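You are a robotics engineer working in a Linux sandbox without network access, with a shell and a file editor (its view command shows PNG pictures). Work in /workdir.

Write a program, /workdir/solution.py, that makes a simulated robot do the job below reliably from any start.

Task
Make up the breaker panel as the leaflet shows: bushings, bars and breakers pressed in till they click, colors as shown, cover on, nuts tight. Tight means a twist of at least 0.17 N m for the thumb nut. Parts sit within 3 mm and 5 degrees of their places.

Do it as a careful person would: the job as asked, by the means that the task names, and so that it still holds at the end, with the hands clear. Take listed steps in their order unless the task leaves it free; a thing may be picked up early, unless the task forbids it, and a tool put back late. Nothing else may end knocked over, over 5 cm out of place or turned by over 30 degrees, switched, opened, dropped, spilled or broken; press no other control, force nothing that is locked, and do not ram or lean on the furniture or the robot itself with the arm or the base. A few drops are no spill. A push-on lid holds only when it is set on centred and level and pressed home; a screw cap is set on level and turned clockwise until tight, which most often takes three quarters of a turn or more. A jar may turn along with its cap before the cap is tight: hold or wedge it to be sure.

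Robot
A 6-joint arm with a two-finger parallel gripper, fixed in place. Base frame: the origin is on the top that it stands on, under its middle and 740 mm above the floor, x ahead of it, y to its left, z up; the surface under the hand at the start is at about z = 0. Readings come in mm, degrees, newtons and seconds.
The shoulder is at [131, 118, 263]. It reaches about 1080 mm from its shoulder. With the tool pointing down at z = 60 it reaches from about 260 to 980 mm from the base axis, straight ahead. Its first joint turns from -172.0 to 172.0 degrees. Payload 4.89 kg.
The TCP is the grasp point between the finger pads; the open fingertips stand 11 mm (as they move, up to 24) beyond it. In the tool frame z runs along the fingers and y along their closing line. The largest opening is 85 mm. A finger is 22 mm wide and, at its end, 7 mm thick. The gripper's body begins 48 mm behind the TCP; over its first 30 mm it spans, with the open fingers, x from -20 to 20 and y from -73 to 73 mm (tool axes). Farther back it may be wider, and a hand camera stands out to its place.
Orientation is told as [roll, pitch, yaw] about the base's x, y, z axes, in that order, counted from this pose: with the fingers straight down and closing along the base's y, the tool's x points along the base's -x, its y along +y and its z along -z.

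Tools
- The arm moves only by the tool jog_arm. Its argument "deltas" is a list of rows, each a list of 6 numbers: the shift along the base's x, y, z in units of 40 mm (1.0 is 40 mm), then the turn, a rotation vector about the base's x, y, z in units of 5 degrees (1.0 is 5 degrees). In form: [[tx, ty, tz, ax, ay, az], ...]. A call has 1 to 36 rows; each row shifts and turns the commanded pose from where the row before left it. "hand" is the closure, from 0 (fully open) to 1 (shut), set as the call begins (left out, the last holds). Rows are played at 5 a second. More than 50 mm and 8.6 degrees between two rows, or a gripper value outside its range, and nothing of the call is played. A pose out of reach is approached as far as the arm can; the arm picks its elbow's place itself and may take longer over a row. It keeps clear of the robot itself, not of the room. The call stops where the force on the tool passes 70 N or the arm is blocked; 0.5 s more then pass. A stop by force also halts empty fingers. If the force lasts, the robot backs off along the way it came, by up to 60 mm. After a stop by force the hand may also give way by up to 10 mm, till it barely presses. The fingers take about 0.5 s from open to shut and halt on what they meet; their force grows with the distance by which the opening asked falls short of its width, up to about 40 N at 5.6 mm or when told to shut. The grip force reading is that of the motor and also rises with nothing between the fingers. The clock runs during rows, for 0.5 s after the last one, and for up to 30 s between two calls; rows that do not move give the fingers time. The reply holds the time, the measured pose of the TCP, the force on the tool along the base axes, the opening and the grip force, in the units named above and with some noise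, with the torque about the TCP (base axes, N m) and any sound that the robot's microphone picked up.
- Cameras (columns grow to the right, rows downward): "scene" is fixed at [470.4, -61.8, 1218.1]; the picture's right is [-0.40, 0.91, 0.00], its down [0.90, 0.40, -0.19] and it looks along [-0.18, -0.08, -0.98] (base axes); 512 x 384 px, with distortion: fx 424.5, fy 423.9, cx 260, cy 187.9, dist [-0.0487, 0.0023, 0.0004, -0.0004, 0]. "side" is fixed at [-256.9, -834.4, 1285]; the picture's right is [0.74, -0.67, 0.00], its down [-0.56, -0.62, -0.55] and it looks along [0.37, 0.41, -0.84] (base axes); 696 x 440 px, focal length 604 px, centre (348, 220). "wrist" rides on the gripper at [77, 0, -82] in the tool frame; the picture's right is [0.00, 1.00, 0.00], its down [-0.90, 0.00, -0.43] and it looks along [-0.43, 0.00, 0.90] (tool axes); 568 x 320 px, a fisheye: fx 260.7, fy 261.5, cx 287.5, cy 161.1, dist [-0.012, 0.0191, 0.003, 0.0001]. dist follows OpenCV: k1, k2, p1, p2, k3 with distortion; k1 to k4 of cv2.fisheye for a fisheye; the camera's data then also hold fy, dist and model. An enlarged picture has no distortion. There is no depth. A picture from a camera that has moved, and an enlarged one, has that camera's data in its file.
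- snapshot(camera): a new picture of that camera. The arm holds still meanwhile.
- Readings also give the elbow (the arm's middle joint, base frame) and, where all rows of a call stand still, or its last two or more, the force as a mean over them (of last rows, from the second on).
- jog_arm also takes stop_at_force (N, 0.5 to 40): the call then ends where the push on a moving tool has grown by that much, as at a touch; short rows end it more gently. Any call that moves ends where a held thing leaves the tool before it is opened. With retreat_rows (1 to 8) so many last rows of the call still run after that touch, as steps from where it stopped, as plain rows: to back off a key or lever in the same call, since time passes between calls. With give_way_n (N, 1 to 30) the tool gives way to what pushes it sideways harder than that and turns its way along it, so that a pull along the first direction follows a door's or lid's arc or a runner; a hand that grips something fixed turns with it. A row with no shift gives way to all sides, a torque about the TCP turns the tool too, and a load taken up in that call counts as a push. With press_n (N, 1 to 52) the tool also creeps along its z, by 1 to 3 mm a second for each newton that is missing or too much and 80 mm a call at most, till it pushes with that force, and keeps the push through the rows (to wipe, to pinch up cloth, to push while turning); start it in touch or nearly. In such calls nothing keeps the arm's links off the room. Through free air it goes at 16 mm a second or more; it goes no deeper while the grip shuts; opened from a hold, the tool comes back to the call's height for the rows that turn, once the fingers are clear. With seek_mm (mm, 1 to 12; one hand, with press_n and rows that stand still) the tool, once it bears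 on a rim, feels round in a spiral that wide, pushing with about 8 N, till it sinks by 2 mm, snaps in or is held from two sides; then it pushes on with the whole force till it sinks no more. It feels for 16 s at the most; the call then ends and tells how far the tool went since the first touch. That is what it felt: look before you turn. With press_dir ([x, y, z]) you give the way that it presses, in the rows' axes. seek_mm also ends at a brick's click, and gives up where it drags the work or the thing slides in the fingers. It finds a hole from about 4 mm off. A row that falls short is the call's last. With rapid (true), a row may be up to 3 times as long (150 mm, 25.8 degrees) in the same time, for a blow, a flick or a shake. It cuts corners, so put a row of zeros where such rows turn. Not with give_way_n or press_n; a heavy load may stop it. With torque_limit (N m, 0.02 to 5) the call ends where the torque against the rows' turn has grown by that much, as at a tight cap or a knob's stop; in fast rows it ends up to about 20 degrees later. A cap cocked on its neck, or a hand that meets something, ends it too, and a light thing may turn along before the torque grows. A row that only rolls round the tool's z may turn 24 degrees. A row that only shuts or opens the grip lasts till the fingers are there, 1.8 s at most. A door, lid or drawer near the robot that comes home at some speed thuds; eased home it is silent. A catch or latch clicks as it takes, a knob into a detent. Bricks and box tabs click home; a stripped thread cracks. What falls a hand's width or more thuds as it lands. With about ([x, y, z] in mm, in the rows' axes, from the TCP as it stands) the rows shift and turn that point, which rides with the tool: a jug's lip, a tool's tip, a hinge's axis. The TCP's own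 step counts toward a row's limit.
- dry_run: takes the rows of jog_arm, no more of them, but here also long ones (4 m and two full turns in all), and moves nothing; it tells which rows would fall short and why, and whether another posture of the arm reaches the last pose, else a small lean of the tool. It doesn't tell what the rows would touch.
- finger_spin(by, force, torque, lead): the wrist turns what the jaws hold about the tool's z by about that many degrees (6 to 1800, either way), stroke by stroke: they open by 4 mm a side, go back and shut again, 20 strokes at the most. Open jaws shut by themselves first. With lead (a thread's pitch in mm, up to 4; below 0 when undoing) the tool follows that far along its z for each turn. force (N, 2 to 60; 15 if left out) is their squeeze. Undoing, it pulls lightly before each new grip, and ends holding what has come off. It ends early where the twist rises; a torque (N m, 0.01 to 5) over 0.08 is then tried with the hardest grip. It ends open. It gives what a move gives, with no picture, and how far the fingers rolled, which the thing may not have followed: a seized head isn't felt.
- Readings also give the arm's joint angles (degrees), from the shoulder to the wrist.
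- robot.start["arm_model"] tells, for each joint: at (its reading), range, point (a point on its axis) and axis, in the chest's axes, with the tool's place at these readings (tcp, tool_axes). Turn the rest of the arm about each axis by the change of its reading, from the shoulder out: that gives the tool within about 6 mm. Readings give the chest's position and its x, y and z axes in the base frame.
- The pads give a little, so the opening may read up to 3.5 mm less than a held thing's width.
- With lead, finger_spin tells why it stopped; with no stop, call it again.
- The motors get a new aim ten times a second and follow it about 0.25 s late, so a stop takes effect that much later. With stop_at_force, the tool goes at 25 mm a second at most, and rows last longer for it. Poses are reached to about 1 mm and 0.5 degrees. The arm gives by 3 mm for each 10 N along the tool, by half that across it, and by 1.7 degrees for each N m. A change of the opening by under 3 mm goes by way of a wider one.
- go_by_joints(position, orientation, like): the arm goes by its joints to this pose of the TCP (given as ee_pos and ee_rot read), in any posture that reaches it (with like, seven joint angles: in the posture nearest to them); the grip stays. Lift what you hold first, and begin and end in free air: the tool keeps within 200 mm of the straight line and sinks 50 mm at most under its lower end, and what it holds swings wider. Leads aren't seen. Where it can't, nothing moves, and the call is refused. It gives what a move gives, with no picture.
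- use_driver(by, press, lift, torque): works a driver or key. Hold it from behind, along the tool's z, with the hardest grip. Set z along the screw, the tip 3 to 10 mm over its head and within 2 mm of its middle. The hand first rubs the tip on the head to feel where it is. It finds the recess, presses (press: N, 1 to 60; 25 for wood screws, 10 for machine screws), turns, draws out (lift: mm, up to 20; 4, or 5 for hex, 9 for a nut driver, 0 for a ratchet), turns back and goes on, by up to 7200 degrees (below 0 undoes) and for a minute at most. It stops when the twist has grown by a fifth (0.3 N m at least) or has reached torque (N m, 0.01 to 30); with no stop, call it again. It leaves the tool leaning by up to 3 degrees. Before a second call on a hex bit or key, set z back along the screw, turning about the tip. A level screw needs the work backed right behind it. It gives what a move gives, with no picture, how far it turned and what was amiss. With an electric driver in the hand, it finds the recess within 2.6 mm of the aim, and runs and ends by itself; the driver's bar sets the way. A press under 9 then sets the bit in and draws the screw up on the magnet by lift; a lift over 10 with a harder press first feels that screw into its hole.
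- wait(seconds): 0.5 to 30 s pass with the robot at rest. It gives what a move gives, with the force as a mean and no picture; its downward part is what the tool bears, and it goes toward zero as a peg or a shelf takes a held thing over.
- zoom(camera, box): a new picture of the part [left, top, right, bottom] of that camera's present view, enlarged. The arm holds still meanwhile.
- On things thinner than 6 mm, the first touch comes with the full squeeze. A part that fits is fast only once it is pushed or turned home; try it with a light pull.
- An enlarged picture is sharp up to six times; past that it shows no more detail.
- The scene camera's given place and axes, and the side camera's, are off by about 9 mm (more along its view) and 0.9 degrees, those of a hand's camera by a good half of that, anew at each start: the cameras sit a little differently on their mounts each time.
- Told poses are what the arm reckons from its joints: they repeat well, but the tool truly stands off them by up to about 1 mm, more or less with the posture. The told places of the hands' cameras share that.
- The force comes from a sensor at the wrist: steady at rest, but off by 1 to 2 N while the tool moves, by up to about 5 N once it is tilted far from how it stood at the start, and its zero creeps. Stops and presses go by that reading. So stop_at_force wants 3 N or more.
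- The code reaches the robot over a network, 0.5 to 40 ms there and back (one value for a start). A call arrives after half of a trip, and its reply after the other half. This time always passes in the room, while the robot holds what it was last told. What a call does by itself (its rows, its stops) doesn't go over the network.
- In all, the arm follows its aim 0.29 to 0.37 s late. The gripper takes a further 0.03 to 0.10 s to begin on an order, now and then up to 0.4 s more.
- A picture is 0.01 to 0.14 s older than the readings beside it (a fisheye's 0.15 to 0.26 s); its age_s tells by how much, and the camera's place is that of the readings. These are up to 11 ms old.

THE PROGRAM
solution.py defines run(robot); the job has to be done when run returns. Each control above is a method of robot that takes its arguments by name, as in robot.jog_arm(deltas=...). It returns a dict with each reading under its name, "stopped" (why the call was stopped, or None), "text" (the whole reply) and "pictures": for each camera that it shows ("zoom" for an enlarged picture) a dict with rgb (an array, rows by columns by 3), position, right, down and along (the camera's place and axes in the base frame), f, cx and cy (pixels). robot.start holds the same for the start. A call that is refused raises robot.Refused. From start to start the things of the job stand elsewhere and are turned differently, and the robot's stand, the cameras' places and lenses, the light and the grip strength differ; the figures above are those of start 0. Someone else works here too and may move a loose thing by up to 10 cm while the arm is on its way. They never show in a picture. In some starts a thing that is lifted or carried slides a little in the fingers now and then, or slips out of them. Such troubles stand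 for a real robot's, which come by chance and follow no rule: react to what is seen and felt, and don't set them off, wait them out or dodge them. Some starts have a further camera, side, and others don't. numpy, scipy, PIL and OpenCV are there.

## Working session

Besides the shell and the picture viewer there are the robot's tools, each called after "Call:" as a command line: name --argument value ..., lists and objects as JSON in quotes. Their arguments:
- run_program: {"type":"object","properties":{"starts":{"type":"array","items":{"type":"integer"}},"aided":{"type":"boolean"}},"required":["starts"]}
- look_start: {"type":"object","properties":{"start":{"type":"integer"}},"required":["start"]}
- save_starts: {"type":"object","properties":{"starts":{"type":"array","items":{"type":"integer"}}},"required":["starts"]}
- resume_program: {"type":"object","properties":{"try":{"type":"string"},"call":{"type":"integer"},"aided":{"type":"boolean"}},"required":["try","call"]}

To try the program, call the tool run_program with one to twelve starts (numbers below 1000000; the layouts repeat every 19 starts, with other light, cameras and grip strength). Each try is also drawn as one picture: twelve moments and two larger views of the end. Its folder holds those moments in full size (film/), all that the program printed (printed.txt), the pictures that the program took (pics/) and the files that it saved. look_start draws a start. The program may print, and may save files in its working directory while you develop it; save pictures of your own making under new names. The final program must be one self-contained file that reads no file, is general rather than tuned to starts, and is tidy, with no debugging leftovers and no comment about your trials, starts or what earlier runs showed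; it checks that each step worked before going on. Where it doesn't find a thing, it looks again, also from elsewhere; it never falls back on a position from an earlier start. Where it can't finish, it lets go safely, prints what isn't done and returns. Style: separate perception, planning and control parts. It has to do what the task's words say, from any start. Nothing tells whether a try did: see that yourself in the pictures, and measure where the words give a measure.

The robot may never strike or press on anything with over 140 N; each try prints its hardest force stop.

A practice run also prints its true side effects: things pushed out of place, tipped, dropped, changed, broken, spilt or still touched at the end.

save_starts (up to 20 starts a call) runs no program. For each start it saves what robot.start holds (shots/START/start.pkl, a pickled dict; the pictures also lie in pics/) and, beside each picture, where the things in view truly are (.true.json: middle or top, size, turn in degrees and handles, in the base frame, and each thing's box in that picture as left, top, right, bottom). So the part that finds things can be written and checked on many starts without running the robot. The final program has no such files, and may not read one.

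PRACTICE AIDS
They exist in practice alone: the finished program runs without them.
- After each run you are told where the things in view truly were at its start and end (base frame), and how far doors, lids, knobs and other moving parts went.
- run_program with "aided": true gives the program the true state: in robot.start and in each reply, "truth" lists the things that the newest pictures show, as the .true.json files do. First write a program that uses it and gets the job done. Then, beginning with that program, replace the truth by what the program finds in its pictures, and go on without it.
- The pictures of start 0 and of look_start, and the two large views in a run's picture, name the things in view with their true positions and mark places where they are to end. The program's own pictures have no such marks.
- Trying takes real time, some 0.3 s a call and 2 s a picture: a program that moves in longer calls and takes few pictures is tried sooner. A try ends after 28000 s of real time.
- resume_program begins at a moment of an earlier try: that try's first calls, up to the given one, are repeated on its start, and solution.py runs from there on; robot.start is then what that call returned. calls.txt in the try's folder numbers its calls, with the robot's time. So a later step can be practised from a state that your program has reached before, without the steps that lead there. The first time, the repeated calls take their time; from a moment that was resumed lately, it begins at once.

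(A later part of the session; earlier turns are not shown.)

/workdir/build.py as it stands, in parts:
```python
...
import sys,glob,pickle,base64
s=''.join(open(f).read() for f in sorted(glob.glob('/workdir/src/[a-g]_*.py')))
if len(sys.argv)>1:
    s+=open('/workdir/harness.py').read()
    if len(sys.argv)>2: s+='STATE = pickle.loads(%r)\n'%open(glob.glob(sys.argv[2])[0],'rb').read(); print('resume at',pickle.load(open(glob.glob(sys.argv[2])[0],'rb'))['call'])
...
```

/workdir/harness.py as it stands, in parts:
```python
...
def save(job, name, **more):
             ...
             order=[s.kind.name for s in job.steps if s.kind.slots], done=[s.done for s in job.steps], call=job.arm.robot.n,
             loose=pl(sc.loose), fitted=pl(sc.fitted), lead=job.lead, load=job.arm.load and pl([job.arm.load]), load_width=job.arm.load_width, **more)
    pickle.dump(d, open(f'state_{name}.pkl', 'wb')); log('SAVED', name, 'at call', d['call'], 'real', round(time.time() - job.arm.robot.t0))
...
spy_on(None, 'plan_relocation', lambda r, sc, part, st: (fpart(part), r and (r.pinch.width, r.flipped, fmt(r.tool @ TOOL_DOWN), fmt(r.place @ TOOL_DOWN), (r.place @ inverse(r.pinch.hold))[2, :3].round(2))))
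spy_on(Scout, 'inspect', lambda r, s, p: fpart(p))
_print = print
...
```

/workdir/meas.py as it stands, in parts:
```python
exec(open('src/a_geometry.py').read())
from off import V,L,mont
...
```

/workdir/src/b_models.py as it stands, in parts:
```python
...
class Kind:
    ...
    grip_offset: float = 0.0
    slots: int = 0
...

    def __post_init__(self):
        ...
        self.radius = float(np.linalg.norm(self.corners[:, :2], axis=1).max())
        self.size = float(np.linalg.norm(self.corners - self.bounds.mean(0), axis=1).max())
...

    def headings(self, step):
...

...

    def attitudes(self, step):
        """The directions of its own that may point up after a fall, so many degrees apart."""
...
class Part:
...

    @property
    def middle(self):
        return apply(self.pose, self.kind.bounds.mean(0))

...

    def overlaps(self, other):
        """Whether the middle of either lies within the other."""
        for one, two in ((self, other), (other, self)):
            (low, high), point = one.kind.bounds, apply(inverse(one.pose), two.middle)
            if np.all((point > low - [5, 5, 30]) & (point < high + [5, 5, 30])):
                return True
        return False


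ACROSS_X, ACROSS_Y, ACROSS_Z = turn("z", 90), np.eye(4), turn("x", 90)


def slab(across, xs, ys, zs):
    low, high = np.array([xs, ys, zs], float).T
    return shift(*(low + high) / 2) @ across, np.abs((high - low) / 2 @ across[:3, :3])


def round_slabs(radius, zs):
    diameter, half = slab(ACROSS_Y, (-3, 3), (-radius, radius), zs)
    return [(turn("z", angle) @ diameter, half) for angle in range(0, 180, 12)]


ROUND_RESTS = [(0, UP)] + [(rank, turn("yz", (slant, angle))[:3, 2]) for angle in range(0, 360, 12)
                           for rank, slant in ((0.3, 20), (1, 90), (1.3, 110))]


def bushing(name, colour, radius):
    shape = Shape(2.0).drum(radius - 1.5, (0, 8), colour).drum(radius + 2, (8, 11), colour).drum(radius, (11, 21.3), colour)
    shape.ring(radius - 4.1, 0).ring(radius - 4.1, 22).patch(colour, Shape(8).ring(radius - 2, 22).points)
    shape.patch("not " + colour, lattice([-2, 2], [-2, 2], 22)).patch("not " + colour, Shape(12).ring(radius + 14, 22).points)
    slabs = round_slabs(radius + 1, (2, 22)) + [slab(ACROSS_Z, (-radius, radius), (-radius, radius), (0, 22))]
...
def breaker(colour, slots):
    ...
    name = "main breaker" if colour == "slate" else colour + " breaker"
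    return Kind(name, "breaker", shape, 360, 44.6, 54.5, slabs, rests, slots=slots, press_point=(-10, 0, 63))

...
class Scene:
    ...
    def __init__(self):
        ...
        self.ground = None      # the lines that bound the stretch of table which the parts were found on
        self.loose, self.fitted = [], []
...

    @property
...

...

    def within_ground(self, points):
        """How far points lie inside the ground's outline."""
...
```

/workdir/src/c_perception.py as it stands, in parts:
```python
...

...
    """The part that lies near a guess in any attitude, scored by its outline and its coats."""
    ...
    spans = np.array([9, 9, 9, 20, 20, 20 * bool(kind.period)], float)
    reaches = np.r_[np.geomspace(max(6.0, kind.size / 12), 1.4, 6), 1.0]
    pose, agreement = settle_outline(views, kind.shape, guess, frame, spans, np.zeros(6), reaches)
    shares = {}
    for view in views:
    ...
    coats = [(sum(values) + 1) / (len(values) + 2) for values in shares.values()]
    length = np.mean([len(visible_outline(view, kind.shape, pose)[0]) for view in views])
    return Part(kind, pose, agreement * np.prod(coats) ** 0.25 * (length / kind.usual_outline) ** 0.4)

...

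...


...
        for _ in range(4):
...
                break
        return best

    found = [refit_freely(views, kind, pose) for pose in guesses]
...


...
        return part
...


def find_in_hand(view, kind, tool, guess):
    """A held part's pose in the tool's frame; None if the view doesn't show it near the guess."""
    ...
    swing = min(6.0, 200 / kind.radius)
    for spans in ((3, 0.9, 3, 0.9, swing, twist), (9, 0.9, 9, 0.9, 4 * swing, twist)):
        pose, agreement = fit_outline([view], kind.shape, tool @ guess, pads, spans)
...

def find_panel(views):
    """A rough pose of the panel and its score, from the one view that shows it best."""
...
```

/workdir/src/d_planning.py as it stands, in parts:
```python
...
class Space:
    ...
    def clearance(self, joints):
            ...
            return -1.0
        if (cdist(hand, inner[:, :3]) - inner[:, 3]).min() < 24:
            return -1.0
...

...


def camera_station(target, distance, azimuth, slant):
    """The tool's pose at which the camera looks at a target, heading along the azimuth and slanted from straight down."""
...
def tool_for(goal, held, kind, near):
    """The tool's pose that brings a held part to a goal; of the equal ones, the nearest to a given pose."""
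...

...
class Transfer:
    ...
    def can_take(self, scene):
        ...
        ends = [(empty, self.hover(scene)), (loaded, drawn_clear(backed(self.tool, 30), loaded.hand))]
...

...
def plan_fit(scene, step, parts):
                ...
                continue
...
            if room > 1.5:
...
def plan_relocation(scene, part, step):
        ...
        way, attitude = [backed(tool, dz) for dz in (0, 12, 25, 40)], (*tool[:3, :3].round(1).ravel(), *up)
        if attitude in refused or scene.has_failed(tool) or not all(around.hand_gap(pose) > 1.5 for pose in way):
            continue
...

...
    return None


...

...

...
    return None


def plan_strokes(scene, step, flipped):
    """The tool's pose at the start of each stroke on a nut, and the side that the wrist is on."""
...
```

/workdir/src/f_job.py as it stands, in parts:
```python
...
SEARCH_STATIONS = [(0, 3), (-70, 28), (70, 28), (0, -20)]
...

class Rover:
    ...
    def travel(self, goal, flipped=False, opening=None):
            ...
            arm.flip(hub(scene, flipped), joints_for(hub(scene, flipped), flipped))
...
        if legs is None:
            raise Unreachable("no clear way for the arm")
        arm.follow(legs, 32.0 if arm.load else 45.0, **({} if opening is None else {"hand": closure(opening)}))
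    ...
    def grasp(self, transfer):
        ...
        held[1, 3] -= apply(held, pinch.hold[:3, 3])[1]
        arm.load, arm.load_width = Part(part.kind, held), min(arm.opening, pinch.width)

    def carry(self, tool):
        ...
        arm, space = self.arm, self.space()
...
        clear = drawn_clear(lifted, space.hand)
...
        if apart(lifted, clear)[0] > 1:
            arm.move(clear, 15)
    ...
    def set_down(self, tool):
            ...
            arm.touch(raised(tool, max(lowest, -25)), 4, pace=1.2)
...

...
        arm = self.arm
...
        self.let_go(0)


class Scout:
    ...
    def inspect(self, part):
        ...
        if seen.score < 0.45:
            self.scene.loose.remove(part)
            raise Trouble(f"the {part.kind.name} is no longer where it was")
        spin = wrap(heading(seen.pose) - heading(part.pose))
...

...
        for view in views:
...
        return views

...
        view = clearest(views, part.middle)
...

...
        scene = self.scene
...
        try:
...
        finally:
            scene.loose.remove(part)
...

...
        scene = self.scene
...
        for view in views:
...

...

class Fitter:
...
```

```bash
cd /workdir; python - <<'E'
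def sub(p,*pairs):
    s=open(p).read()
    for a,b in zip(pairs[::2],pairs[1::2]):
        assert a in s,(p,a); s=s.replace(a,b)
    open(p,'w').write(s)
def between(p,a,b,new):
    s=open(p).read(); i=s.index(a); j=s.index(b,i) if b else len(s); open(p,'w').write(s[:i]+new+s[j:])
B,C,D,E,F=('src/'+n+'.py' for n in ('b_models','c_perception','d_planning','e_control','f_job'))
sub(B,'''.mean(0), axis=1).max())
''','''.mean(0), axis=1).max())
        self.usual_outline = np.mean([len(self.shape.outline(400 * up)[0]) for up in self.attitudes(30)])
''','''        self.loose, self.fitted = [], []
''','''        self.loose, self.fitted = [], []
        self.failed = []        # poses of the tool at which taking hold did not work out
''','''    def within_ground(''','''    def has_failed(self, tool):
        return any(np.all(np.less(apart(tool, other), (5, 6))) for other in self.failed)

    def within_ground(''','''    def overlaps(self, other):''','''    def off(self, goal):
        """By how much it is off a pose: sideways, in height and in angle."""
        local = inverse(goal) @ self.pose
        angle = min(apart(turn("z", spin), local)[1] for spin in self.kind.symmetries())
        return np.array([np.hypot(*local[:2, 3]), abs(local[2, 3]), angle])

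    def overlaps(self, other):''','''    def attitudes(self, step):''','''    def symmetries(self):
        return np.arange(0, 360, self.period or 1)

    def attitudes(self, step):''')
sub(C,'''    length = np.mean([len(visible_outline(view, kind.shape, pose)[0]) for view in views]) * kind.shape.spacing
''','''    length = np.mean([len(visible_outline(view, kind.shape, pose)[0]) for view in views])
''','(length / 12 / kind.size) ** 0.4','(length / kind.usual_outline) ** 0.4',
'def refit_freely(views, kind, guess, reaches):','def refit_freely(views, kind, guess):',
'''float)
    pose, agreement = settle_outline(''','''float)
    reaches = np.r_[np.geomspace(max(6.0, kind.size / 12), 1.4, 6), 1.0]
    pose, agreement = settle_outline(''')
between(C,'def find_tumbled(','def find_in_hand(','''def best_of(parts):
    return max(parts, key=lambda part: part.score)


def find_tumbled(views, kind, middle, reach, guesses=()):
    """The likeliest part of a kind in any attitude: near one of some guesses, or else within reach of a point on the table."""
    def improved(best):
        for _ in range(4):
            best, before = best_of([best] + [refit_freely(views, kind, pose) for pose in variants(best)]), best
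            if best.score < before.score + 0.02:
                break
        return best

    found = [Part(kind, pose, 0.0) for pose in guesses] + [refit_freely(views, kind, pose) for pose in guesses]
    if found and best_of(found).score > 0.35:
        found = [improved(best_of(found))]
    if not found or best_of(found).score < 0.68:
        hits = [pose for _, pose in Volume(views, middle, reach, kind).search()[:1500]]
        found.append(improved(best_of([refit_freely(views, kind, pose) for pose in distinct(kind, hits, 40)])))
    return best_of(found)


def levelled(part, table):
    """The part set exactly upright on the table if it nearly is; else as it is."""
    if tilt(part.pose) > 6 or abs(part.pose[2, 3] - table[2, 3]) > 3:
        return part
    return Part(part.kind, shift(*part.middle[:2]) @ table @ turn("z", heading(part.pose)) @ shift(*-part.kind.bounds.mean(0)[:2]), part.score)


''')
sub(C,"found = [Part(kind, pose, 0.0) for pose in guesses] + [refit_freely","found = [refit_freely")
sub(D,"inner[:, 3]).min() < 18:","inner[:, 3]).min() < 24:",
'''    angles = np.arange(0, 360, kind.period or 1)
    return min((goal @ turn("z", angle) @ inverse(held) for angle in angles), key=lambda pose: -np.trace(pose[:3, :3].T @ near[:3, :3]))''',
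'''    poses = (goal @ turn("z", angle) @ inverse(held) for angle in kind.symmetries())
    return max(poses, key=lambda pose: np.trace(pose[:3, :3].T @ near[:3, :3]))''',
'''def camera_station(''','''def plan_retreat(space, start, flipped):
    """The pose near a cramped one that has the most room and is reached without coming closer to anything."""
    least = min(space.gap(start, flipped), 3.0)
    ways = [[shift(*distance * way) @ start for distance in (8, 20, 35, 50)] for way in sphere(30) if way[2] > -0.1]
    ways = [way for way in ways if all(space.gap(pose, flipped) >= least for pose in way)]
    return max((way[-1] for way in ways), key=lambda pose: space.gap(pose, flipped), default=None)


def camera_station(''',
"return all(space.route(pose, hub(scene, self.flipped), self.flipped) for space, pose in ends)",
"return not scene.has_failed(self.tool) and all(space.route(pose, hub(scene, self.flipped), self.flipped) for space, pose in ends)",
"room = gap(space, part.pose @ grasp, side, 0)","room = min(gap(space, part.pose @ grasp, side, 0), space.hand_gap(backed(part.pose @ grasp, 25)))",
'''        if attitude in refused or not all''','''        if attitude in refused or scene.has_failed(tool) or not all''',
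'''def plan_strokes(''','''def plan_press(scene, step, part):
    """The pose at which the shut fingers have pressed a part home and the side that the wrist is on; None if there is none."""
    space, roll = Space(scene.things(part), 0), BAR_ROLL * (step.kind.family == "bar")
    top = scene.panel @ step.place @ shift(*step.kind.press_point) @ turn("y", roll)
    for side, (yaw, lean) in itertools.product((False, True), ((step.yaw, step.lean), (step.yaw + 180, -step.lean))):
        tool = top @ turn("z", yaw) @ turn("y", lean) @ TOOL_DOWN @ shift(z=-fingertip_reach(0))
        if not scene.has_failed(tool) and space.gap(raised(tool, 1), side) > 0 and space.route(raised(tool, HOVER), hub(scene, side), side):
            return tool, side
    return None


def plan_drag(scene, part):
    """Where the shut fingers bear on a part, where they draw it to for more room, and the wrist's side; None if they can't."""
    space, points = Space(scene.things(part, table=False), 0), apply(part.pose, part.kind.corners)
    top = np.r_[part.middle[:2], points[:, 2].max()]

    def room(way):
        ring = np.vstack([top + way + radius * sphere(40) * [1, 1, 0] for radius in part.kind.radius + np.array([20, 45])])
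        return np.minimum(space.distances(ring).min(0), 15).mean() + min(0, scene.within_ground(top + way)) / 10

    way = max((45 * turn("z", angle)[:3, 0] for angle in range(0, 360, 20)), key=room)
    for lean, yaw, side in itertools.product((0, 20, -20, 35, -35), range(0, 360, 30), (False, True)):
        tool = shift(*top) @ turn("z", bearing(top) + yaw) @ turn("y", lean) @ TOOL_DOWN @ shift(z=-fingertip_reach(0))
        clear = all(space.gap(shift(*share * way) @ raised(tool, dz), side) > 1.5 for share, dz in ((0, 0), (0.5, 0), (1, 0), (0, 40), (1, 40)))
        if clear and not scene.has_failed(tool) and space.route(raised(tool, HOVER), hub(scene, side), side):
            return tool, way, side
    return None


def plan_strokes(''')
sub(B,"    slots: int = 0\n","    slots: int = 0\n    press_point: tuple = (0, 0, 22)\n","slabs, rests, slots=slots)","slabs, rests, slots=slots, press_point=(-10, 0, 63))")
sub(F,"SEARCH_REACH, MOVES_PER_STEP = 150.0, 14","CLOSE_STATIONS = [(-50, 22), (50, 22), (0, -12)]\nSEARCH_REACH, MOVES_PER_STEP = 150.0, 24",
'''        legs = plan_route(scene, self.space(opening or 0), arm.pose, goal, flipped)
        if legs is None:
''','''        space = self.space(opening or 0)
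        legs = plan_route(scene, space, arm.pose, goal, flipped)
        if legs is None and space.gap(arm.pose, flipped) < 15:
            roomier = plan_retreat(self.space(), arm.pose, flipped)
            if roomier is not None and not arm.touch(roomier, 10):
                legs = plan_route(scene, space, arm.pose, goal, flipped)
        if legs is None:
''','''        if arm.touch(lifted, 30):
            raise Trouble(f"the {arm.load.kind.name} is caught on something")
''','''        if arm.touch(lifted, 20):
            arm.touch(start, 25)
            self.let_go(min(85, arm.opening + 8))
            raise Trouble("it is caught on something")
''',"        lifted = backed(arm.pose, 30)\n","        start, lifted = arm.pose, backed(arm.pose, 30)\n",
'''        self.let_go(arm.opening + 14)
''','''        self.let_go(min(85, arm.opening + 14))

    def drag(self, tool, way, flipped):
        """Draw a part along under the shut fingers."""
        arm = self.arm
        self.travel(raised(tool, HOVER), flipped, 0)
        if arm.touch(raised(tool, -25), 4):
            arm.jog(rows_along([arm.pose, shift(*way) @ arm.pose], 3), press_n=6, press_dir=[0, 0, -1], give_way_n=12)
        self.let_go(0)
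''')
between(F,'    def search_around(','def missing(','''    def views_of(self, middle, radius, distance, stations):
        views = [self.rover.look(middle, radius, distance, bearing(middle) + around, slant) for around, slant in stations]
        for view in views:
            view.screen(self.scene.fixtures() + [(part.kind.shape, part.pose) for part in self.scene.fitted])
        return views

    def still_there(self, views, part):
        view = clearest(views, part.middle)
        if not self.scene.stands(part):
            seen = refit_freely(views, part.kind, part.pose)
            return seen.score > 0.5 and np.all(seen.off(part.pose) < (2.5, 2.5, 5))
        return view.sees(apply(part.pose, part.kind.corners)).mean() < 0.7 or refit(view, part.kind, part.pose).score > 0.45

    def look_closely(self, part, views, guesses):
        """A part that was made out roughly in some views, as closer ones show it."""
        scene = self.scene
        scene.loose.append(part)
        try:
            close = self.views_of(part.middle, part.kind.size + 40, 230, CLOSE_STATIONS)
        finally:
            scene.loose.remove(part)
        for view in close:
            view.screen([(other.kind.shape, other.pose) for other in scene.loose])
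        return find_tumbled(close + views[:1], part.kind, np.r_[part.middle[:2], scene.table[2, 3]], 36, [part.pose, *guesses])

    def search_around(self, middle, steps, least):
        """Check the parts near a point, and look there for those that the steps need and that are not accounted for."""
        scene = self.scene
        views = self.views_of(middle, SEARCH_REACH + 40, 340, SEARCH_STATIONS)
        scene.loose = [part for part in scene.loose
                       if np.hypot(*(part.middle - middle)[:2]) > SEARCH_REACH or self.still_there(views, part)]
        for view in views:
            view.screen([(part.kind.shape, part.pose) for part in scene.loose])
        for kind in missing(scene, steps):
            seats = [scene.panel @ step.place for step in steps[:1] if step.kind is kind]
            standing = [part.pose for part in find_parts(views[:1], [kind], scene.table, middle, SEARCH_REACH, scene.loose)]
            part = find_tumbled(views, kind, np.r_[middle[:2], scene.table[2, 3]], SEARCH_REACH, standing + seats)
            if part.score > 0.24 and not (part.score > 0.6 and scene.stands(levelled(part, scene.table))):
                part = self.look_closely(part, views, seats)
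            if part.score > least:
                scene.loose.append(levelled(part, scene.table))
                for view in views:
                    view.screen([(kind.shape, part.pose)])

    def account_for(self, steps, lead):
        """Search till every part that some steps need is known; a second round looks from elsewhere and asks less."""
        for least, aside in ((0.5, [0, 0, 0]), (0.38, [55, -45, 0])):
            for middle in plan_search(self.scene, lead):
                if not missing(self.scene, steps):
                    return
                try:
                    self.search_around(middle + aside, steps, least)
                except Trouble as trouble:
                    print(f"searching: {trouble}")
        if missing(self.scene, steps):
            raise Defeat(f"the {missing(self.scene, steps)[0].name} can't be found")


''')
sub(F,'''def missing(scene, wanted):
    return list((Counter(wanted) - Counter(''','''def missing(scene, steps):
    return list((Counter(step.kind for step in steps) - Counter(''',
'''        if not arm.heard("snap"):
            raise Trouble("it didn't click")
''','''        if not arm.heard("snap"):
            if self.height_over(tool) < 3:
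                arm.load = None
            raise Trouble("it didn't click")

    def press_home(self, tool, flipped):
        """With the shut fingers, press down a part that has fallen into its seat; it may have clicked as it fell."""
        self.rover.travel(raised(tool, HOVER), flipped, 0)
        self.rover.lower(raised(tool, 17))
        self.arm.touch(raised(tool, -4), 10, pace=2.0)
        self.arm.press(24)
        self.arm.ease()
        if abs(self.height_over(tool)) > 2.5:
            raise Trouble("it doesn't go home")
        self.rover.let_go(0)
''',"apply(goal, [0, 0, 22]) - fingertip_reach(0)","apply(goal, step.kind.press_point) - fingertip_reach(0)")
between(F,'    @property\n    def wanted(',None,'''    @property
    def open_steps(self):
        return [step for step in self.steps if not step.done]

    def prepare(self):
        self.arm.move(raised(self.arm.pose, max(0, 400 - self.arm.pose[2, 3])))
        views = self.scout.find_fixtures()
        self.scout.calibrate_on_panel()
        self.steps = list_steps(self.scout.read_order(views))
        self.scout.take_stock(views, [step.kind for step in self.steps])
        self.lead = apply(self.scene.panel, [0, -300, 0])

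    def pick(self, transfer):
        """Take hold of a part. Unless that works out, it has to be looked for anew."""
        scene, part = self.scene, transfer.part
        self.lead = part.middle
        scene.failed.append(transfer.tool)
        self.rover.travel(transfer.hover(scene), transfer.flipped, transfer.pinch.opening)
        if scene.stands(part):
            self.scout.inspect(part)
        scene.loose.remove(part)
        self.rover.grasp(transfer)

    def mark_done(self, step):
        self.scene.fitted.append(Part(step.kind, self.scene.panel @ step.place))
        self.scene.failed.clear()
        step.done = True

    def fit(self, step, transfer):
        """Take a part, bring it to its place and fit it, allowing for what it slides in the fingers on the way."""
        arm, goal = self.arm, self.scene.panel @ step.place
        self.pick(transfer)
        held = arm.load.pose
        first, noticeable = self.scout.look_in_hand(held), (1.0, 1.5)
        if first is None:
            first, noticeable = held, (3.0, 3.0)
        elif np.any(np.greater(apart(held, first), (5.5, 6))):
            held = first
        self.rover.carry(tool_for(goal, held, step.kind, transfer.place))
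        second = self.scout.look_in_hand(first)
        if second is None:
            raise Trouble("it sits askew in the fingers")
        if np.any(np.greater(apart(first, second), noticeable)):
            held = second @ inverse(first) @ held
        arm.load.pose = held
        arm.sounds.clear()
        getattr(self.fitter, "fit_" + step.kind.family)(step, tool_for(goal, held, step.kind, transfer.place))
        self.mark_done(step)

    def finish_in_place(self, step, part):
        """Finish a step whose part lies in its seat already; false if it isn't there or can't be dealt with so."""
        scene, family = self.scene, step.kind.family
        if np.any(part.off(scene.panel @ step.place) > (2.2, {"cover": 2, "nut": 9.5}.get(family, 13), 1 if family == "cover" else 5)):
            return False
        press = None if family in ("cover", "nut") else plan_press(scene, step, part)
        if press is None and family not in ("cover", "nut"):
            return False
        scene.loose.remove(part)
        self.lead = part.middle
        if press:
            scene.failed.append(press[0])
            self.fitter.press_home(*press)
        elif family == "nut":
            self.fitter.tighten(step)
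        self.mark_done(step)
        return True

    def relocate(self, parts, step):
        """Lay one of some parts on a free spot; if none can be pinched, draw one to where there is more room."""
        scene = self.scene
        for part in parts:
            transfer = plan_relocation(scene, part, step)
            if transfer:
                self.pick(transfer)
                self.rover.set_down(transfer.place)
                self.lead = apply(transfer.place @ inverse(transfer.pinch.hold), part.kind.bounds.mean(0))
                return
        drag = plan_drag(scene, parts[0])
        if drag:
            scene.failed.append(drag[0])
            scene.loose.remove(parts[0])
            self.lead = parts[0].middle
            self.rover.drag(*drag)
        elif scene.failed:
            scene.failed.clear()
        else:
            raise Defeat(f"the {parts[0].kind.name} can't be got hold of")

    def advance(self, step):
        """Make one move toward a step. A part that has tumbled comes first: it is fitted from where it lies, or righted."""
        scene = self.scene
        self.scout.account_for(self.open_steps, self.lead)
        parts = [part for part in scene.loose if not scene.stands(part)][:1] or [part for part in scene.loose if part.kind is step.kind]
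        if parts[0].kind is not step.kind:
            return self.relocate(parts, next(later for later in self.open_steps if later.kind is parts[0].kind))
        if self.finish_in_place(step, parts[0]):
            return None
        handy = scene.stands(parts[0]) or (tilt(parts[0].pose) < 20 and step.kind.family != "bar")
        transfer = plan_fit(scene, step, parts) if handy else None
        return self.fit(step, transfer) if transfer else self.relocate(parts, step)

    def free_hand(self):
        """Put down what is still held, and get the hand up into the clear."""
        arm = self.arm
        self.lead = apply(arm.pose, [0, 0, 20])
        place = plan_return(self.scene, arm.load, arm.pose, arm.opening, arm.flipped) if arm.holds_load() else None
        if place is None:
            self.rover.let_go(min(85, arm.opening + 6))
        else:
            self.rover.set_down(place)
            self.lead = apply(place, [0, 0, 20])

    def attempt(self, move, *arguments):
        """Make a move; true if it worked out. If not, the hand is freed for the next one."""
        for action in [functools.partial(move, *arguments)] + [self.free_hand] * 3:
            try:
                action()
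                return action != self.free_hand
            except Trouble as trouble:
                print(f"{', '.join(map(str, arguments)) or 'on the way'}: {trouble}")
        return False

    def complete(self, step):
        for _ in range(MOVES_PER_STEP):
            self.attempt(self.advance, step)
            if step.done:
                return
        raise Defeat(f"the {step} doesn't work out")

    def withdraw(self):
        if self.scene.panel is not None:
            self.rover.travel(hub(self.scene, self.arm.flipped), self.arm.flipped)

    def carry_out(self):
        if not any(self.attempt(self.prepare) for _ in range(3)):
            raise Defeat("the panel and its leaflet can't be made out")
        for step in self.steps:
            self.complete(step)


def run(robot):
    job = Job(robot)
    try:
        job.carry_out()
    except Defeat as defeat:
        print(f"stopped: {defeat}")
    job.attempt(job.withdraw)
    undone = "; ".join(map(str, job.open_steps)) if job.steps else "everything"
    print(f"Not done: {undone}" if undone else "The panel is made up.")
''')
sub(F,"        self.scene.loose.remove(part)\n        arm.load, arm.load_width","        arm.load, arm.load_width")
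E
cat > t12.py <<'E'
from t9 import *
def three(d):
    sc=scene_of(d); k=ALLK[d['kind']]; s,p=pickle.load(open(f'cache/{d["id"]}f.pkl','rb'))[1]; part=levelled(Part(k,p),sc.table); sc.loose.append(part)
    steps=list_steps([ALLK[n] for n in d['order']]); st=[s for s in steps if s.kind is k and not any(apart(f.pose,sc.panel@s.place)[0]<1 for f in sc.fitted)][0]
    t=time.time(); o=f"{d['id']} {k.name[:4]} {tilt(p):.0f}:"
    if tilt(p)<20 and k.family!='bar' and plan_fit(sc,st,[part]): return o+' direct'
    T=plan_relocation(sc,part,st)
    if T is None: return o+f' NONE drag {plan_drag(sc,part) is not None} {time.time()-t:.0f}s'
    return o+f" w{T.pinch.width:.0f} lean {180-tilt(T.tool):.0f}>{180-tilt(T.place):.0f} up {(T.place@inverse(T.pinch.hold))[2,:3].round().astype(int)} {time.time()-t:.0f}s"
if __name__=='__main__':
    with Pool(2) as P: print(' | '.join(P.map(three,tumbled(),1)))
E
export OMP_NUM_THREADS=1 OPENBLAS_NUM_THREADS=1; python t12.py 2>&1 | tail; grep -h "jog drop" runs/025_start29/log.txt | head -1 | grep -o "w [0-9].*"; grep -h "rise<drop" runs/025_start29/log.txt | head -1 | grep -o "w [0-9].*"
```

```text
14.0 cabl 2: w26 lean 10>11 up [0 0 1] 2s | 14.2 main 18: w49 lean 0>18 up [0 0 1] 3s | 14.3 yell 79: w75 lean 20>59 up [0 0 1] 2s | 14.5 cabl 177: w26 lean 30>57 up [1 0 0] 1s | 24.0 cabl 70: w22 lean 20>5 up [1 0 0] 2s | 24.2 main 139: w49 lean 30>19 up [-1  0  0] 2s | 25.1 main 10: direct | 25.2 yell 99: w75 lean 50>49 up [0 0 1] 2s | 26.0 neut 0: w9 lean 33>30 up [0 0 1] 3s | 26.1 main 99: w75 lean 50>49 up [0 0 1] 2s | 26.2 yell 92: w75 lean 43>52 up [0 0 1] 2s | 27.0 neut 145: w16 lean 51>46 up [0 1 0] 0s | 27.1 main 11: direct | 27.2 yell 90: w75 lean 50>40 up [0 0 1] 1s | 28.0 grou 4: w9 lean 19>14 up [0 0 1] 3s | 28.1 red  80: w49 lean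 36>50 up [0 0 1] 2s | 28.2 blue 91: w75 lean 50>41 up [0 0 1] 2s | 29.0 main 26: w75 lean 10>7 up [0 0 1] 8s | 29.1 yell 86: w75 lean 32>56 up [0 0 1] 2s | 30.0 red  72: w49 lean 18>62 up [0 0 1] 4s | 30.1 blue 93: w75 lean 43>53 up [0 0 1] 2s | 30.2 yell 29: w24 lean 23>6 up [0 0 1] 1s | 31.0 yell 78: w75 lean 20>58 up [0 0 1] 2s | 31.1 whit 51: w75 lean 22>30 up [0 0 1] 2s | 31.2 gree 87: w75 lean 41>47 up [0 0 1] 4s | 32.0 whit 90: w75 lean 52>41 up [0 0 1] 2s | 32.1 gree 77: w24 lean 39>45 up [0 0 1] 3s | 32.3 blue 90: w75 lean 30>60 up [0 0 1] 2s | 32.4 yell 90: w75 lean 50>40 up [0 0 1] 2s | 33.0 gree 57: w75 lean 17>46 up [0 0 1] 2s | 34.0 cove 6: direct
w 49.3 
w 49.3 
```

```bash
cd /workdir; grep -n "FIND_IN_HAND ('cover\|INSPECT cover" -B1 runs/025_start35/log.txt | grep -v "^--" | cut -c1-110 | sed -n '1,6p;37,44p'; cat > t.py <<'E'
from dev import *
import re
L_=open('runs/025_start35/log.txt').read().split('\n')
zs=[int(L_[i-1].split()[0]) for i,l in enumerate(L_) if "FIND_IN_HAND ('cover" in l]
d=state('025_start35','s15'); ims=[]; k=COVER
for n in (zs[0],zs[1],zs[-1]):
    v,T=zview('025_start35',n,d,[0,0,20])
    pads=T@shift(z=fingertip_reach(k.grip_width)-4)
    r=[(fit_outline([v],k.shape,T@inverse(grip(k,y)),pads,(3,.9,3,.9,1,.9)),y) for y in (90,-90)]
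    (pose,a),y=max(r,key=lambda x:x[0][1]); print(n,y,round(a,2),difference(inverse(grip(k,y)),inverse(T)@pose).round(1),v.pixels_per_mm)
    ims.append(cv2.resize(draw(v,[(k.shape,pose)]),(480,480)))
mont('v/a.png',ims,3)
E
python t.py
```

```text
561-465 zoom picture<picture<inspect<new<pick<fit [36, 0, 457, 320]
562:   INSPECT cover [273.2 215.4  11.3] up [0. 0. 1.] h 7 s 0.67 0.2s
567-470 zoom picture<look_in_hand<fit<advance<complete [91, 0, 482, 320]
568:   FIND_IN_HAND ('cover', [0.1, -0.3, 0.3, 0.6, 0.1, -0.2]) 0.1s
572-474 zoom picture<look_in_hand<fit<advance<complete [91, 0, 481, 320]
573:   FIND_IN_HAND ('cover', None) 1.0s
820-687 zoom picture<picture<inspect<new<pick<fit [36, 0, 456, 320]
821:   INSPECT cover [399.7 223.7  11.3] up [0. 0. 1.] h 154 s 0.65 0.1s
830-696 zoom picture<look_in_hand<fit<advance<complete [91, 0, 484, 320]
831:   FIND_IN_HAND ('cover', [-0.8, -0.1, 0.4, 0.8, 0.1, -0.2]) 0.1s
836-701 zoom picture<look_in_hand<fit<advance<complete [92, 0, 483, 320]
837:   FIND_IN_HAND ('cover', [-0.4, 0.3, 0.8, 0.3, 0.4, -0.1]) 0.1s
470 -90 0.63 [ 0.2 -0.5  0.8  0.7  0.2 -0.1] 2.005963640944289
474 -90 0.58 [ 0.8  0.4  0.6  0.2  0.4 -0. ] 2.0097498457554384
701 -90 0.58 [-1.3  0.2  0.9  0.4  0.1  0. ] 2.0076766329923568
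```

View /workdir/v/a.png

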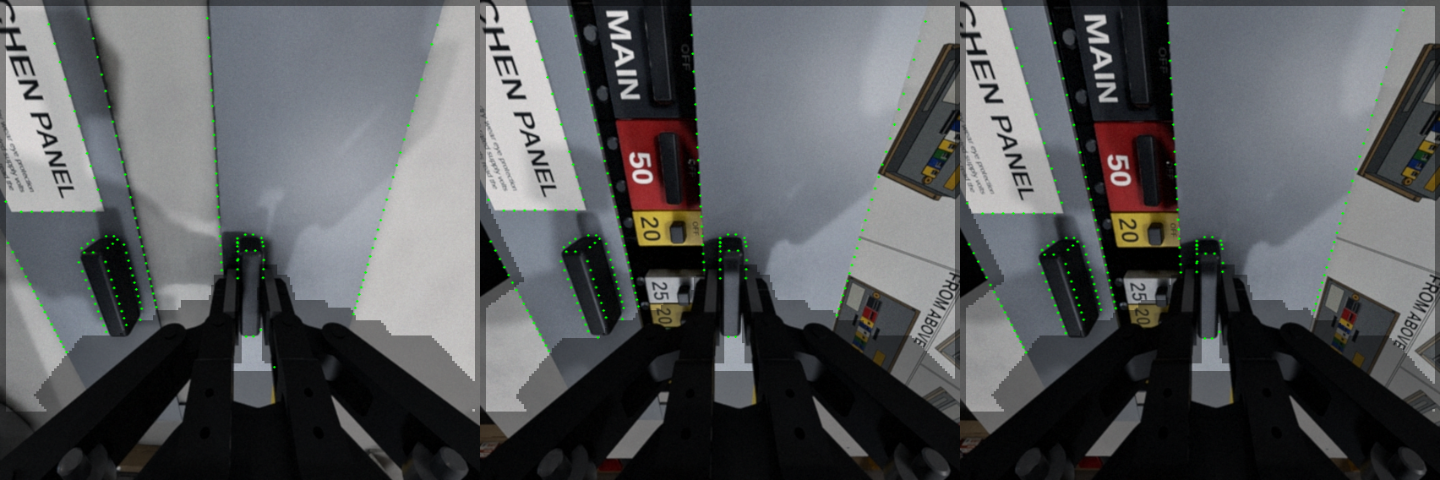

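```bash
cd /workdir; cat > ed.py <<'E'
def sub(p,*pairs):
    s=open(p).read()
    for a,b in zip(pairs[::2],pairs[1::2]):
        assert a in s,(p,a); s=s.replace(a,b)
    open(p,'w').write(s)
def between(p,a,b,new):
    s=open(p).read(); i=s.index(a); j=s.index(b,i) if b else len(s); open(p,'w').write(s[:i]+new+s[j:])
A,B,C,D,E,F=('/workdir/src/'+n+'.py' for n in ('a_geometry','b_models','c_perception','d_planning','e_control','f_job'))
E
python - <<'E'
from ed import *
between(C,"    for spans in ((3, 0.9, 3, 0.9, swing, twist)","def find_panel(",'''    pose, agreement = fit_outline([view], kind.shape, tool @ guess, pads, (3, 0.9, 3, 0.9, swing, twist))
    if agreement < 0.65:
        farther = fit_outline([view], kind.shape, tool @ guess, pads, (9, 0.9, 9, 0.9, 4 * swing, twist))
        pose, agreement = farther if farther[1] > agreement + 0.08 else (pose, agreement)
    return inverse(tool) @ pose if agreement > 0.45 else None


''')
sub('harness.py',"spy_on(Scout, 'inspect'","""spy_on(None, 'find_tumbled', lambda r, v, k, m, reach, *a: (reach, m.round(), fpart(r)))
spy_on(None, 'plan_drag', lambda r, *a: r and (fmt(r[0] @ TOOL_DOWN), r[1]))
spy_on(None, 'plan_press', lambda r, *a: r and fmt(r[0] @ TOOL_DOWN))
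spy_on(None, 'plan_retreat', lambda r, *a: r is not None and fmt(r @ TOOL_DOWN))
spy_on(Scout, 'inspect'""","lead=job.lead,","lead=job.lead, failed=sc.failed,")
E
cat > e10.py <<'E'
import re
IDX = int((re.findall(r'start(\d+)', os.getcwd()) or [0])[0]); RNG = np.random.default_rng(IDX); CUR = {}
_follow = Arm.follow
def follow(self, legs, pace=45.0, **o):
    if self.load and pace == 32.0 and CUR.pop('drop', False):
        rows, here = [], self.pose
        for leg in legs:
            if max(apart(here, leg[-1])) > 0.2: rows += rows_along([here, *leg], pace) + [STILL]; here = leg[-1]
        k = int(len(rows) * RNG.uniform(0.35, 1.0)); self.jog(rows[:k]); self.check_load(); log('INDUCED')
        self.jog((rows[k:] + [STILL] * 2)[:2], hand=closure(self.opening + 6)); self.set_opening(0); raise Trouble('(dropped)')
    return _follow(self, legs, pace, **o)
Arm.follow = follow
_advance = Job.advance
def advance(self, step):
    CUR['n'] = CUR.get('n', 0) + 1; save(self, f"a{CUR['n']}"); return _advance(self, step)
Job.advance = advance
_complete = Job.complete
def complete(self, step):
    i = self.steps.index(step); log('STEP', i, step)
    if SKIP and not SKIP[IDX % len(SKIP)][0] <= i < SKIP[IDX % len(SKIP)][1]:
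        step.done = True; return
    CUR['drop'] = RNG.random() < PDROP * (0.5 if i < 5 and not SKIP else 1)
    _complete(self, step)
Job.complete = complete
_init = Job.__init__
def init(self, robot):
    _init(self, Spy(robot))
    if STATE: restore(self, STATE); self.prepare = lambda: None; self.scene.failed = STATE['failed']
Job.__init__ = init
_print0 = _print
def _print(*a):
    CUR['p'] = CUR.get('p', 0) + 1
    if CUR['p'] <= 3 or not re.search('slipped|dropped|fingers missed', a[0]) and CUR.setdefault('q', []).append(1) is None and len(CUR['q']) < 7 or a[0].startswith(('Not', 'The', 'stop', 'EXC')): _print0(*[str(x)[:150] for x in a])
SKIP, PDROP = [(4, 6), (6, 8), (8, 10)], 1.0
E
python build.py e10.py
```

```text
(no output)
```

Call:
run_program --starts '[36,37,38]' --aided true

```text
start 36: the program ran to its end; ended at 745 s after 431 calls; force stops 1, the hardest at 70 N; side effects: none; picture: runs/026_start36/film.png
truly, at the start (base frame, mm): panel cover middle [299.0, 207.0, 12.0], turned -88.0 degrees; feeder bushing middle [560.0, 255.0, 11.0], turned -91.0 degrees; cable bushing middle [444.0, 260.0, 11.0], turned -110.0 degrees; cable bushing middle [503.0, 42.0, 11.0], turned -87.0 degrees; cable bushing middle [558.0, 61.0, 11.0], turned -54.0 degrees; cable bushing middle [446.0, 58.0, 11.0], turned -113.0 degrees; neutral bar middle [136.0, -387.0, 11.0], turned -55.0 degrees; ground bar middle [164.0, -538.0, 11.0], turned -94.0 degrees; main breaker middle [415.0, -412.0, 37.0], turned -84.0 degrees; red breaker middle [398.0, -636.0, 37.0], turned -56.0 degrees; yellow breaker middle [316.0, -418.0, 37.0], turned -81.0 degrees; blue breaker middle [292.0, -690.0, 37.0], turned -111.0 degrees; white breaker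 middle [281.0, -517.0, 37.0], turned -86.0 degrees; yellow breaker middle [297.0, -595.0, 37.0], turned -90.0 degrees; green breaker middle [289.0, -467.0, 37.0], turned -95.0 degrees; blue breaker middle [424.0, -482.0, 37.0], turned -112.0 degrees
truly, at the end (base frame, mm): panel cover middle [299.0, 207.0, 12.0], turned -88.0 degrees; feeder bushing middle [560.0, 255.0, 11.0], turned -91.0 degrees; cable bushing middle [444.0, 260.0, 11.0], turned -110.0 degrees; cable bushing middle [432.0, -73.0, 14.0], turned -37.0 degrees; cable bushing middle [368.0, -314.0, 24.0], turned -53.0 degrees; cable bushing middle [446.0, -2.0, 11.0], turned -127.0 degrees; neutral bar middle [225.0, -118.0, 32.0], turned -90.0 degrees; ground bar middle [164.0, -538.0, 11.0], turned -94.0 degrees; main breaker middle [415.0, -412.0, 37.0], turned -84.0 degrees; red breaker middle [398.0, -636.0, 37.0], turned -56.0 degrees; yellow breaker middle [316.0, -418.0, 37.0], turned -81.0 degrees; blue breaker middle [292.0, -690.0, 37.0], turned -111.0 degrees; white breaker middle [281.0, -517.0, 37.0], turned -86.0 degrees; yellow breaker middle [297.0, -595.0, 37.0], turned -90.0 degrees; green breaker middle [289.0, -467.0, 37.0], turned -95.0 degrees; blue breaker middle [424.0, -482.0, 37.0], turned -112.0 degrees
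cable bushing in hole 5: the fingers missed the cable bushing
cable bushing in hole 5: (dropped)
neutral bar in its seat: (dropped)
The panel is made up.

start 37: the program ran to its end; ended at 518 s after 237 calls; force stops 0; side effects: none; picture: runs/026_start37/film.png
truly, at the start (base frame, mm): panel cover middle [249.0, 223.0, 12.0], turned -99.0 degrees; feeder bushing middle [560.0, 256.0, 11.0], turned -110.0 degrees; cable bushing middle [501.0, 237.0, 11.0], turned -113.0 degrees; cable bushing middle [453.0, 191.0, 11.0], turned -91.0 degrees; cable bushing middle [414.0, 117.0, 11.0], turned -80.0 degrees; cable bushing middle [451.0, 69.0, 11.0], turned -104.0 degrees; neutral bar middle [100.0, -331.0, 11.0], turned -83.0 degrees; ground bar middle [78.0, -570.0, 11.0], turned -123.0 degrees; main breaker middle [427.0, -418.0, 37.0], turned -90.0 degrees; red breaker middle [482.0, -632.0, 37.0], turned -114.0 degrees; yellow breaker middle [273.0, -411.0, 37.0], turned -84.0 degrees; blue breaker middle [262.0, -671.0, 37.0], turned -91.0 degrees; white breaker middle [279.0, -529.0, 37.0], turned -85.0 degrees; yellow breaker middle [260.0, -602.0, 37.0], turned -90.0 degrees; green breaker middle [305.0, -480.0, 37.0], turned -89.0 degrees; blue breaker middle [535.0, -458.0, 37.0], turned -107.0 degrees
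truly, at the end (base frame, mm): panel cover middle [249.0, 223.0, 12.0], turned -99.0 degrees; feeder bushing middle [560.0, 256.0, 11.0], turned -110.0 degrees; cable bushing middle [501.0, 237.0, 11.0], turned -113.0 degrees; cable bushing middle [453.0, 191.0, 11.0], turned -91.0 degrees; cable bushing middle [414.0, 117.0, 11.0], turned -80.0 degrees; cable bushing middle [451.0, 69.0, 11.0], turned -104.0 degrees; neutral bar middle [100.0, -331.0, 11.0], turned -83.0 degrees; ground bar middle [225.0, -262.0, 32.0], turned 90.0 degrees; main breaker middle [294.0, -76.0, 64.0], turned -90.0 degrees; red breaker middle [482.0, -632.0, 37.0], turned -114.0 degrees; yellow breaker middle [273.0, -411.0, 37.0], turned -84.0 degrees; blue breaker middle [262.0, -671.0, 37.0], turned -91.0 degrees; white breaker middle [279.0, -529.0, 37.0], turned -85.0 degrees; yellow breaker middle [260.0, -602.0, 37.0], turned -90.0 degrees; green breaker middle [305.0, -480.0, 37.0], turned -89.0 degrees; blue breaker middle [535.0, -458.0, 37.0], turned -107.0 degrees
ground bar in its seat: (dropped)
main breaker in slot 1: (dropped)
The panel is made up.

start 38: the program ran to its end; ended at 422 s after 250 calls; force stops 0; side effects: none; picture: runs/026_start38/film.png
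truly, at the start (base frame, mm): panel cover middle [243.0, 210.0, 12.0], turned -86.0 degrees; feeder bushing middle [527.0, 199.0, 11.0], turned -98.0 degrees; cable bushing middle [398.0, 165.0, 11.0], turned -105.0 degrees; cable bushing middle [395.0, 222.0, 11.0], turned -85.0 degrees; cable bushing middle [456.0, 119.0, 11.0], turned -109.0 degrees; cable bushing middle [395.0, 66.0, 11.0], turned -109.0 degrees; neutral bar middle [111.0, -336.0, 11.0], turned -63.0 degrees; ground bar middle [116.0, -581.0, 11.0], turned -126.0 degrees; main breaker middle [423.0, -430.0, 37.0], turned -90.0 degrees; red breaker middle [537.0, -541.0, 37.0], turned -56.0 degrees; yellow breaker middle [264.0, -422.0, 37.0], turned -90.0 degrees; blue breaker middle [293.0, -690.0, 37.0], turned -98.0 degrees; white breaker middle [308.0, -521.0, 37.0], turned -91.0 degrees; yellow breaker middle [355.0, -629.0, 37.0], turned -113.0 degrees; green breaker middle [277.0, -474.0, 37.0], turned -89.0 degrees; blue breaker middle [426.0, -507.0, 37.0], turned -88.0 degrees
truly, at the end (base frame, mm): panel cover middle [243.0, 210.0, 12.0], turned -86.0 degrees; feeder bushing middle [527.0, 199.0, 11.0], turned -98.0 degrees; cable bushing middle [398.0, 165.0, 11.0], turned -105.0 degrees; cable bushing middle [395.0, 222.0, 11.0], turned -85.0 degrees; cable bushing middle [456.0, 119.0, 11.0], turned -109.0 degrees; cable bushing middle [395.0, 66.0, 11.0], turned -109.0 degrees; neutral bar middle [111.0, -336.0, 11.0], turned -63.0 degrees; ground bar middle [116.0, -581.0, 11.0], turned -126.0 degrees; main breaker middle [423.0, -430.0, 37.0], turned -90.0 degrees; red breaker middle [518.0, -378.0, 36.0], turned -62.0 degrees; yellow breaker middle [264.0, -422.0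, 37.0], turned -90.0 degrees; blue breaker middle [293.0, -690.0, 37.0], turned -98.0 degrees; white breaker middle [308.0, -521.0, 37.0], turned -91.0 degrees; yellow breaker middle [355.0, -629.0, 37.0], turned -113.0 degrees; green breaker middle [277.0, -474.0, 37.0], turned -89.0 degrees; blue breaker middle [426.0, -507.0, 37.0], turned -88.0 degrees
red breaker in slot 3: (dropped)
stopped: the red breaker can't be got hold of
Not done: red breaker in slot 3; yellow breaker in slot 5; blue breaker in slot 6; white breaker in slot 7; yellow breaker in slot 8; green breaker in
```

```bash
cd /workdir; grep -n "70 N\|passed\|blocked" runs/026_start36/log.txt | head -2 | cut -c1-260; echo; grep -a "^   [A-Z]\|PRINT\|STEP [45] " runs/026_start36/log.txt | sed -n '/STEP 5/,$p' | grep -v "FIND_PARTS" | cut -c1-215; echo; grep -a "^   [A-Z]\|PRINT\|SAVED" runs/026_start38/log.txt | grep -v "FIND_PARTS\|FIND_PANEL\|LEAFLET" | cut -c1-215 | tail -22
```

```text
456:407 jog set_opening<grasp<pick<fit {deltas: 2, hand: 1.0} t701 [476.6, 179.0, 37.8] [-0.2, -9.8, -112.8] F [-0.23, 0.38, 6.74] M [0.07, -0.16, 0.01] w 8.8 stops so far: 1, the hardest at 70 N | stopped in row 2: the force on the tool passed its limit at 70
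457:408 wai picture<look_in_hand<fit<advance<advance {seconds: 0.5} t702 [476.6, 179.0, 37.9] [-0.3, -9.8, -112.8] F [-0.83, -0.27, 1.42] M [0.09, -0.15, 0.06] w 8.8 stops so far: 1, the hardest at 70 N

STEP 5 neutral bar in its seat
   INSPECT neutral bar [ 137.5 -388.5   11.1] up [0. 0. 1.] h 35 s 0.59 0.3s
   FIND_IN_HAND ('neutral bar', [-0.9, -0.0, 1.8, -0.3, -0.7, -0.2]) 0.1s
PRINT neutral bar in its seat: (dropped)
   FIND_TUMBLED (150.0, array([ 202., -241.,    1.]), 'neutral bar [  42.7 -284.4    6.9] up [1.   0.   0.08] h -107 s 0.60') 11.2s
   FIND_TUMBLED (36, array([  43., -284.,    1.]), 'neutral bar [  40.6 -293.     9. ] up [ 1.   -0.04  0.01] h 144 s 0.65') 22.1s
   PLAN_RELOCATION ('neutral bar [  40.6 -293.     9. ] up [ 1.   -0.04  0.01] h 144 s 0.65', (np.float64(22.00000000000002), False, '[  56.19 -296.9    28.13] [ -1.1  40.  -14.1]', '[464.19 159.9   72.38] [ -0.  -4
   FIND_TUMBLED (150.0, array([475., 175.,   1.]), 'neutral bar [397.8  96.9   4. ] up [-0.7   0.   -0.72] h 2 s 0.30') 22.1s
   FIND_TUMBLED (36, array([398.,  97.,   1.]), 'neutral bar [401.4  96.9   4.9] up [-0.35  0.   -0.94] h -178 s 0.39') 12.3s
   FIND_TUMBLED (150.0, array([400., 100.,   1.]), 'neutral bar [468.4 -49.2  13.6] up [ 0.91 -0.01  0.42] h -176 s 0.40') 10.3s
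   FIND_TUMBLED (36, array([468., -49.,   1.]), 'neutral bar [480.9 -70.   18.6] up [-0.97  0.13 -0.21] h -28 s 0.50') 13.3s
   FIND_TUMBLED (150.0, array([600., 100.,   1.]), 'neutral bar [474.8 172.9  51.5] up [-0.    1.    0.01] h 55 s 0.61') 13.7s
   FIND_TUMBLED (36, array([475., 173.,   1.]), 'neutral bar [474.6 173.9  55.2] up [ 0.  1. -0.] h 59 s 0.53') 14.6s
   PLAN_RELOCATION ('neutral bar [474.6 173.9  55.2] up [ 0.  1. -0.] h 59 s 0.53', (np.float64(9.499999999999977), False, '[489.2  164.99  57.51] [ -0.3 -30.  148.9]', '[474.1  172.79  28.18] [  -0.    60.1 -112.1]
   FIND_TUMBLED (150.0, array([475., 175.,   1.]), 'neutral bar [475.4 174.8   9.7] up [ 0.17 -0.    0.99] h 157 s 0.74') 5.2s
   FIND_TUMBLED (36, array([475., 175.,   1.]), 'neutral bar [475.9 175.3  10.8] up [-0.01  0.01  1.  ] h 157 s 0.88') 6.5s
   INSPECT neutral bar [475.4 174.7  11.1] up [0. 0. 1.] h 157 s 0.88 0.3s
   FIND_IN_HAND ('neutral bar', [0.5, 0.4, 0.7, -0.2, -0.6, 0.0]) 0.1s
   FIND_IN_HAND ('neutral bar', [-0.3, -0.1, -1.0, 0.0, 0.5, -0.2]) 0.1s
PRINT The panel is made up.

SAVED a1 at call 66 real 149
   INSPECT red breaker [ 536.8 -539.9   37.6] up [0. 0. 1.] h 34 s 0.89 0.3s
   FIND_IN_HAND ('red breaker', [-0.7, -0.1, 0.8, -0.1, -0.1, -0.0]) 0.1s
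PRINT red breaker in slot 3: (dropped)
SAVED a2 at call 90 real 205
   FIND_TUMBLED (150.0, array([ 419., -353.,    1.]), 'red breaker [ 281.9 -284.7   49. ] up [ 0.57  0.4  -0.72] h -72 s 0.24') 13.6s
   FIND_TUMBLED (36, array([ 282., -285.,    1.]), 'red breaker [ 284.5 -270.8   55.3] up [ 0.51 -0.4  -0.76] h 75 s 0.30') 18.8s
   FIND_TUMBLED (150.0, array([ 400., -300.,    1.]), 'red breaker [ 288.5 -210.4   42.4] up [-0.21 -0.57 -0.79] h 102 s 0.23') 14.1s
   FIND_TUMBLED (150.0, array([ 294., -274.,    1.]), 'red breaker [ 278.3 -131.7   44.2] up [ 0.01 -0.38 -0.92] h 90 s 0.36') 18.1s
   FIND_TUMBLED (36, array([ 278., -132.,    1.]), 'red breaker [ 273.9 -127.1   43.8] up [-0.44 -0.27 -0.86] h 98 s 0.30') 19.1s
   FIND_TUMBLED (150.0, array([ 400., -500.,    1.]), 'red breaker [ 491.1 -392.8   69.3] up [-0.67  0.13 -0.74] h -152 s 0.34') 22.4s
   FIND_TUMBLED (36, array([ 491., -393.,    1.]), 'red breaker [ 517.9 -376.3   34.1] up [-0.65  0.   -0.76] h -152 s 0.61') 22.9s
   PLAN_RELOCATION ('red breaker [ 517.9 -376.3   34.1] up [-0.65  0.   -0.76] h -152 s 0.61', None) 23.5s
   PLAN_DRAG None 0.2s
SAVED a3 at call 249 real 781
   PLAN_RELOCATION ('red breaker [ 517.9 -376.3   34.1] up [-0.65  0.   -0.76] h -152 s 0.61', None) 21.1s
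   PLAN_DRAG None 0.2s
PRINT stopped: the red breaker can't be got hold of
PRINT Not done: red breaker in slot 3; yellow breaker in slot 5; blue breaker in slot 6; white breaker in slot 7; yellow breaker in slot 8; green breaker in slot 9; blue breaker in slot 10; yellow breaker in slot 11
```

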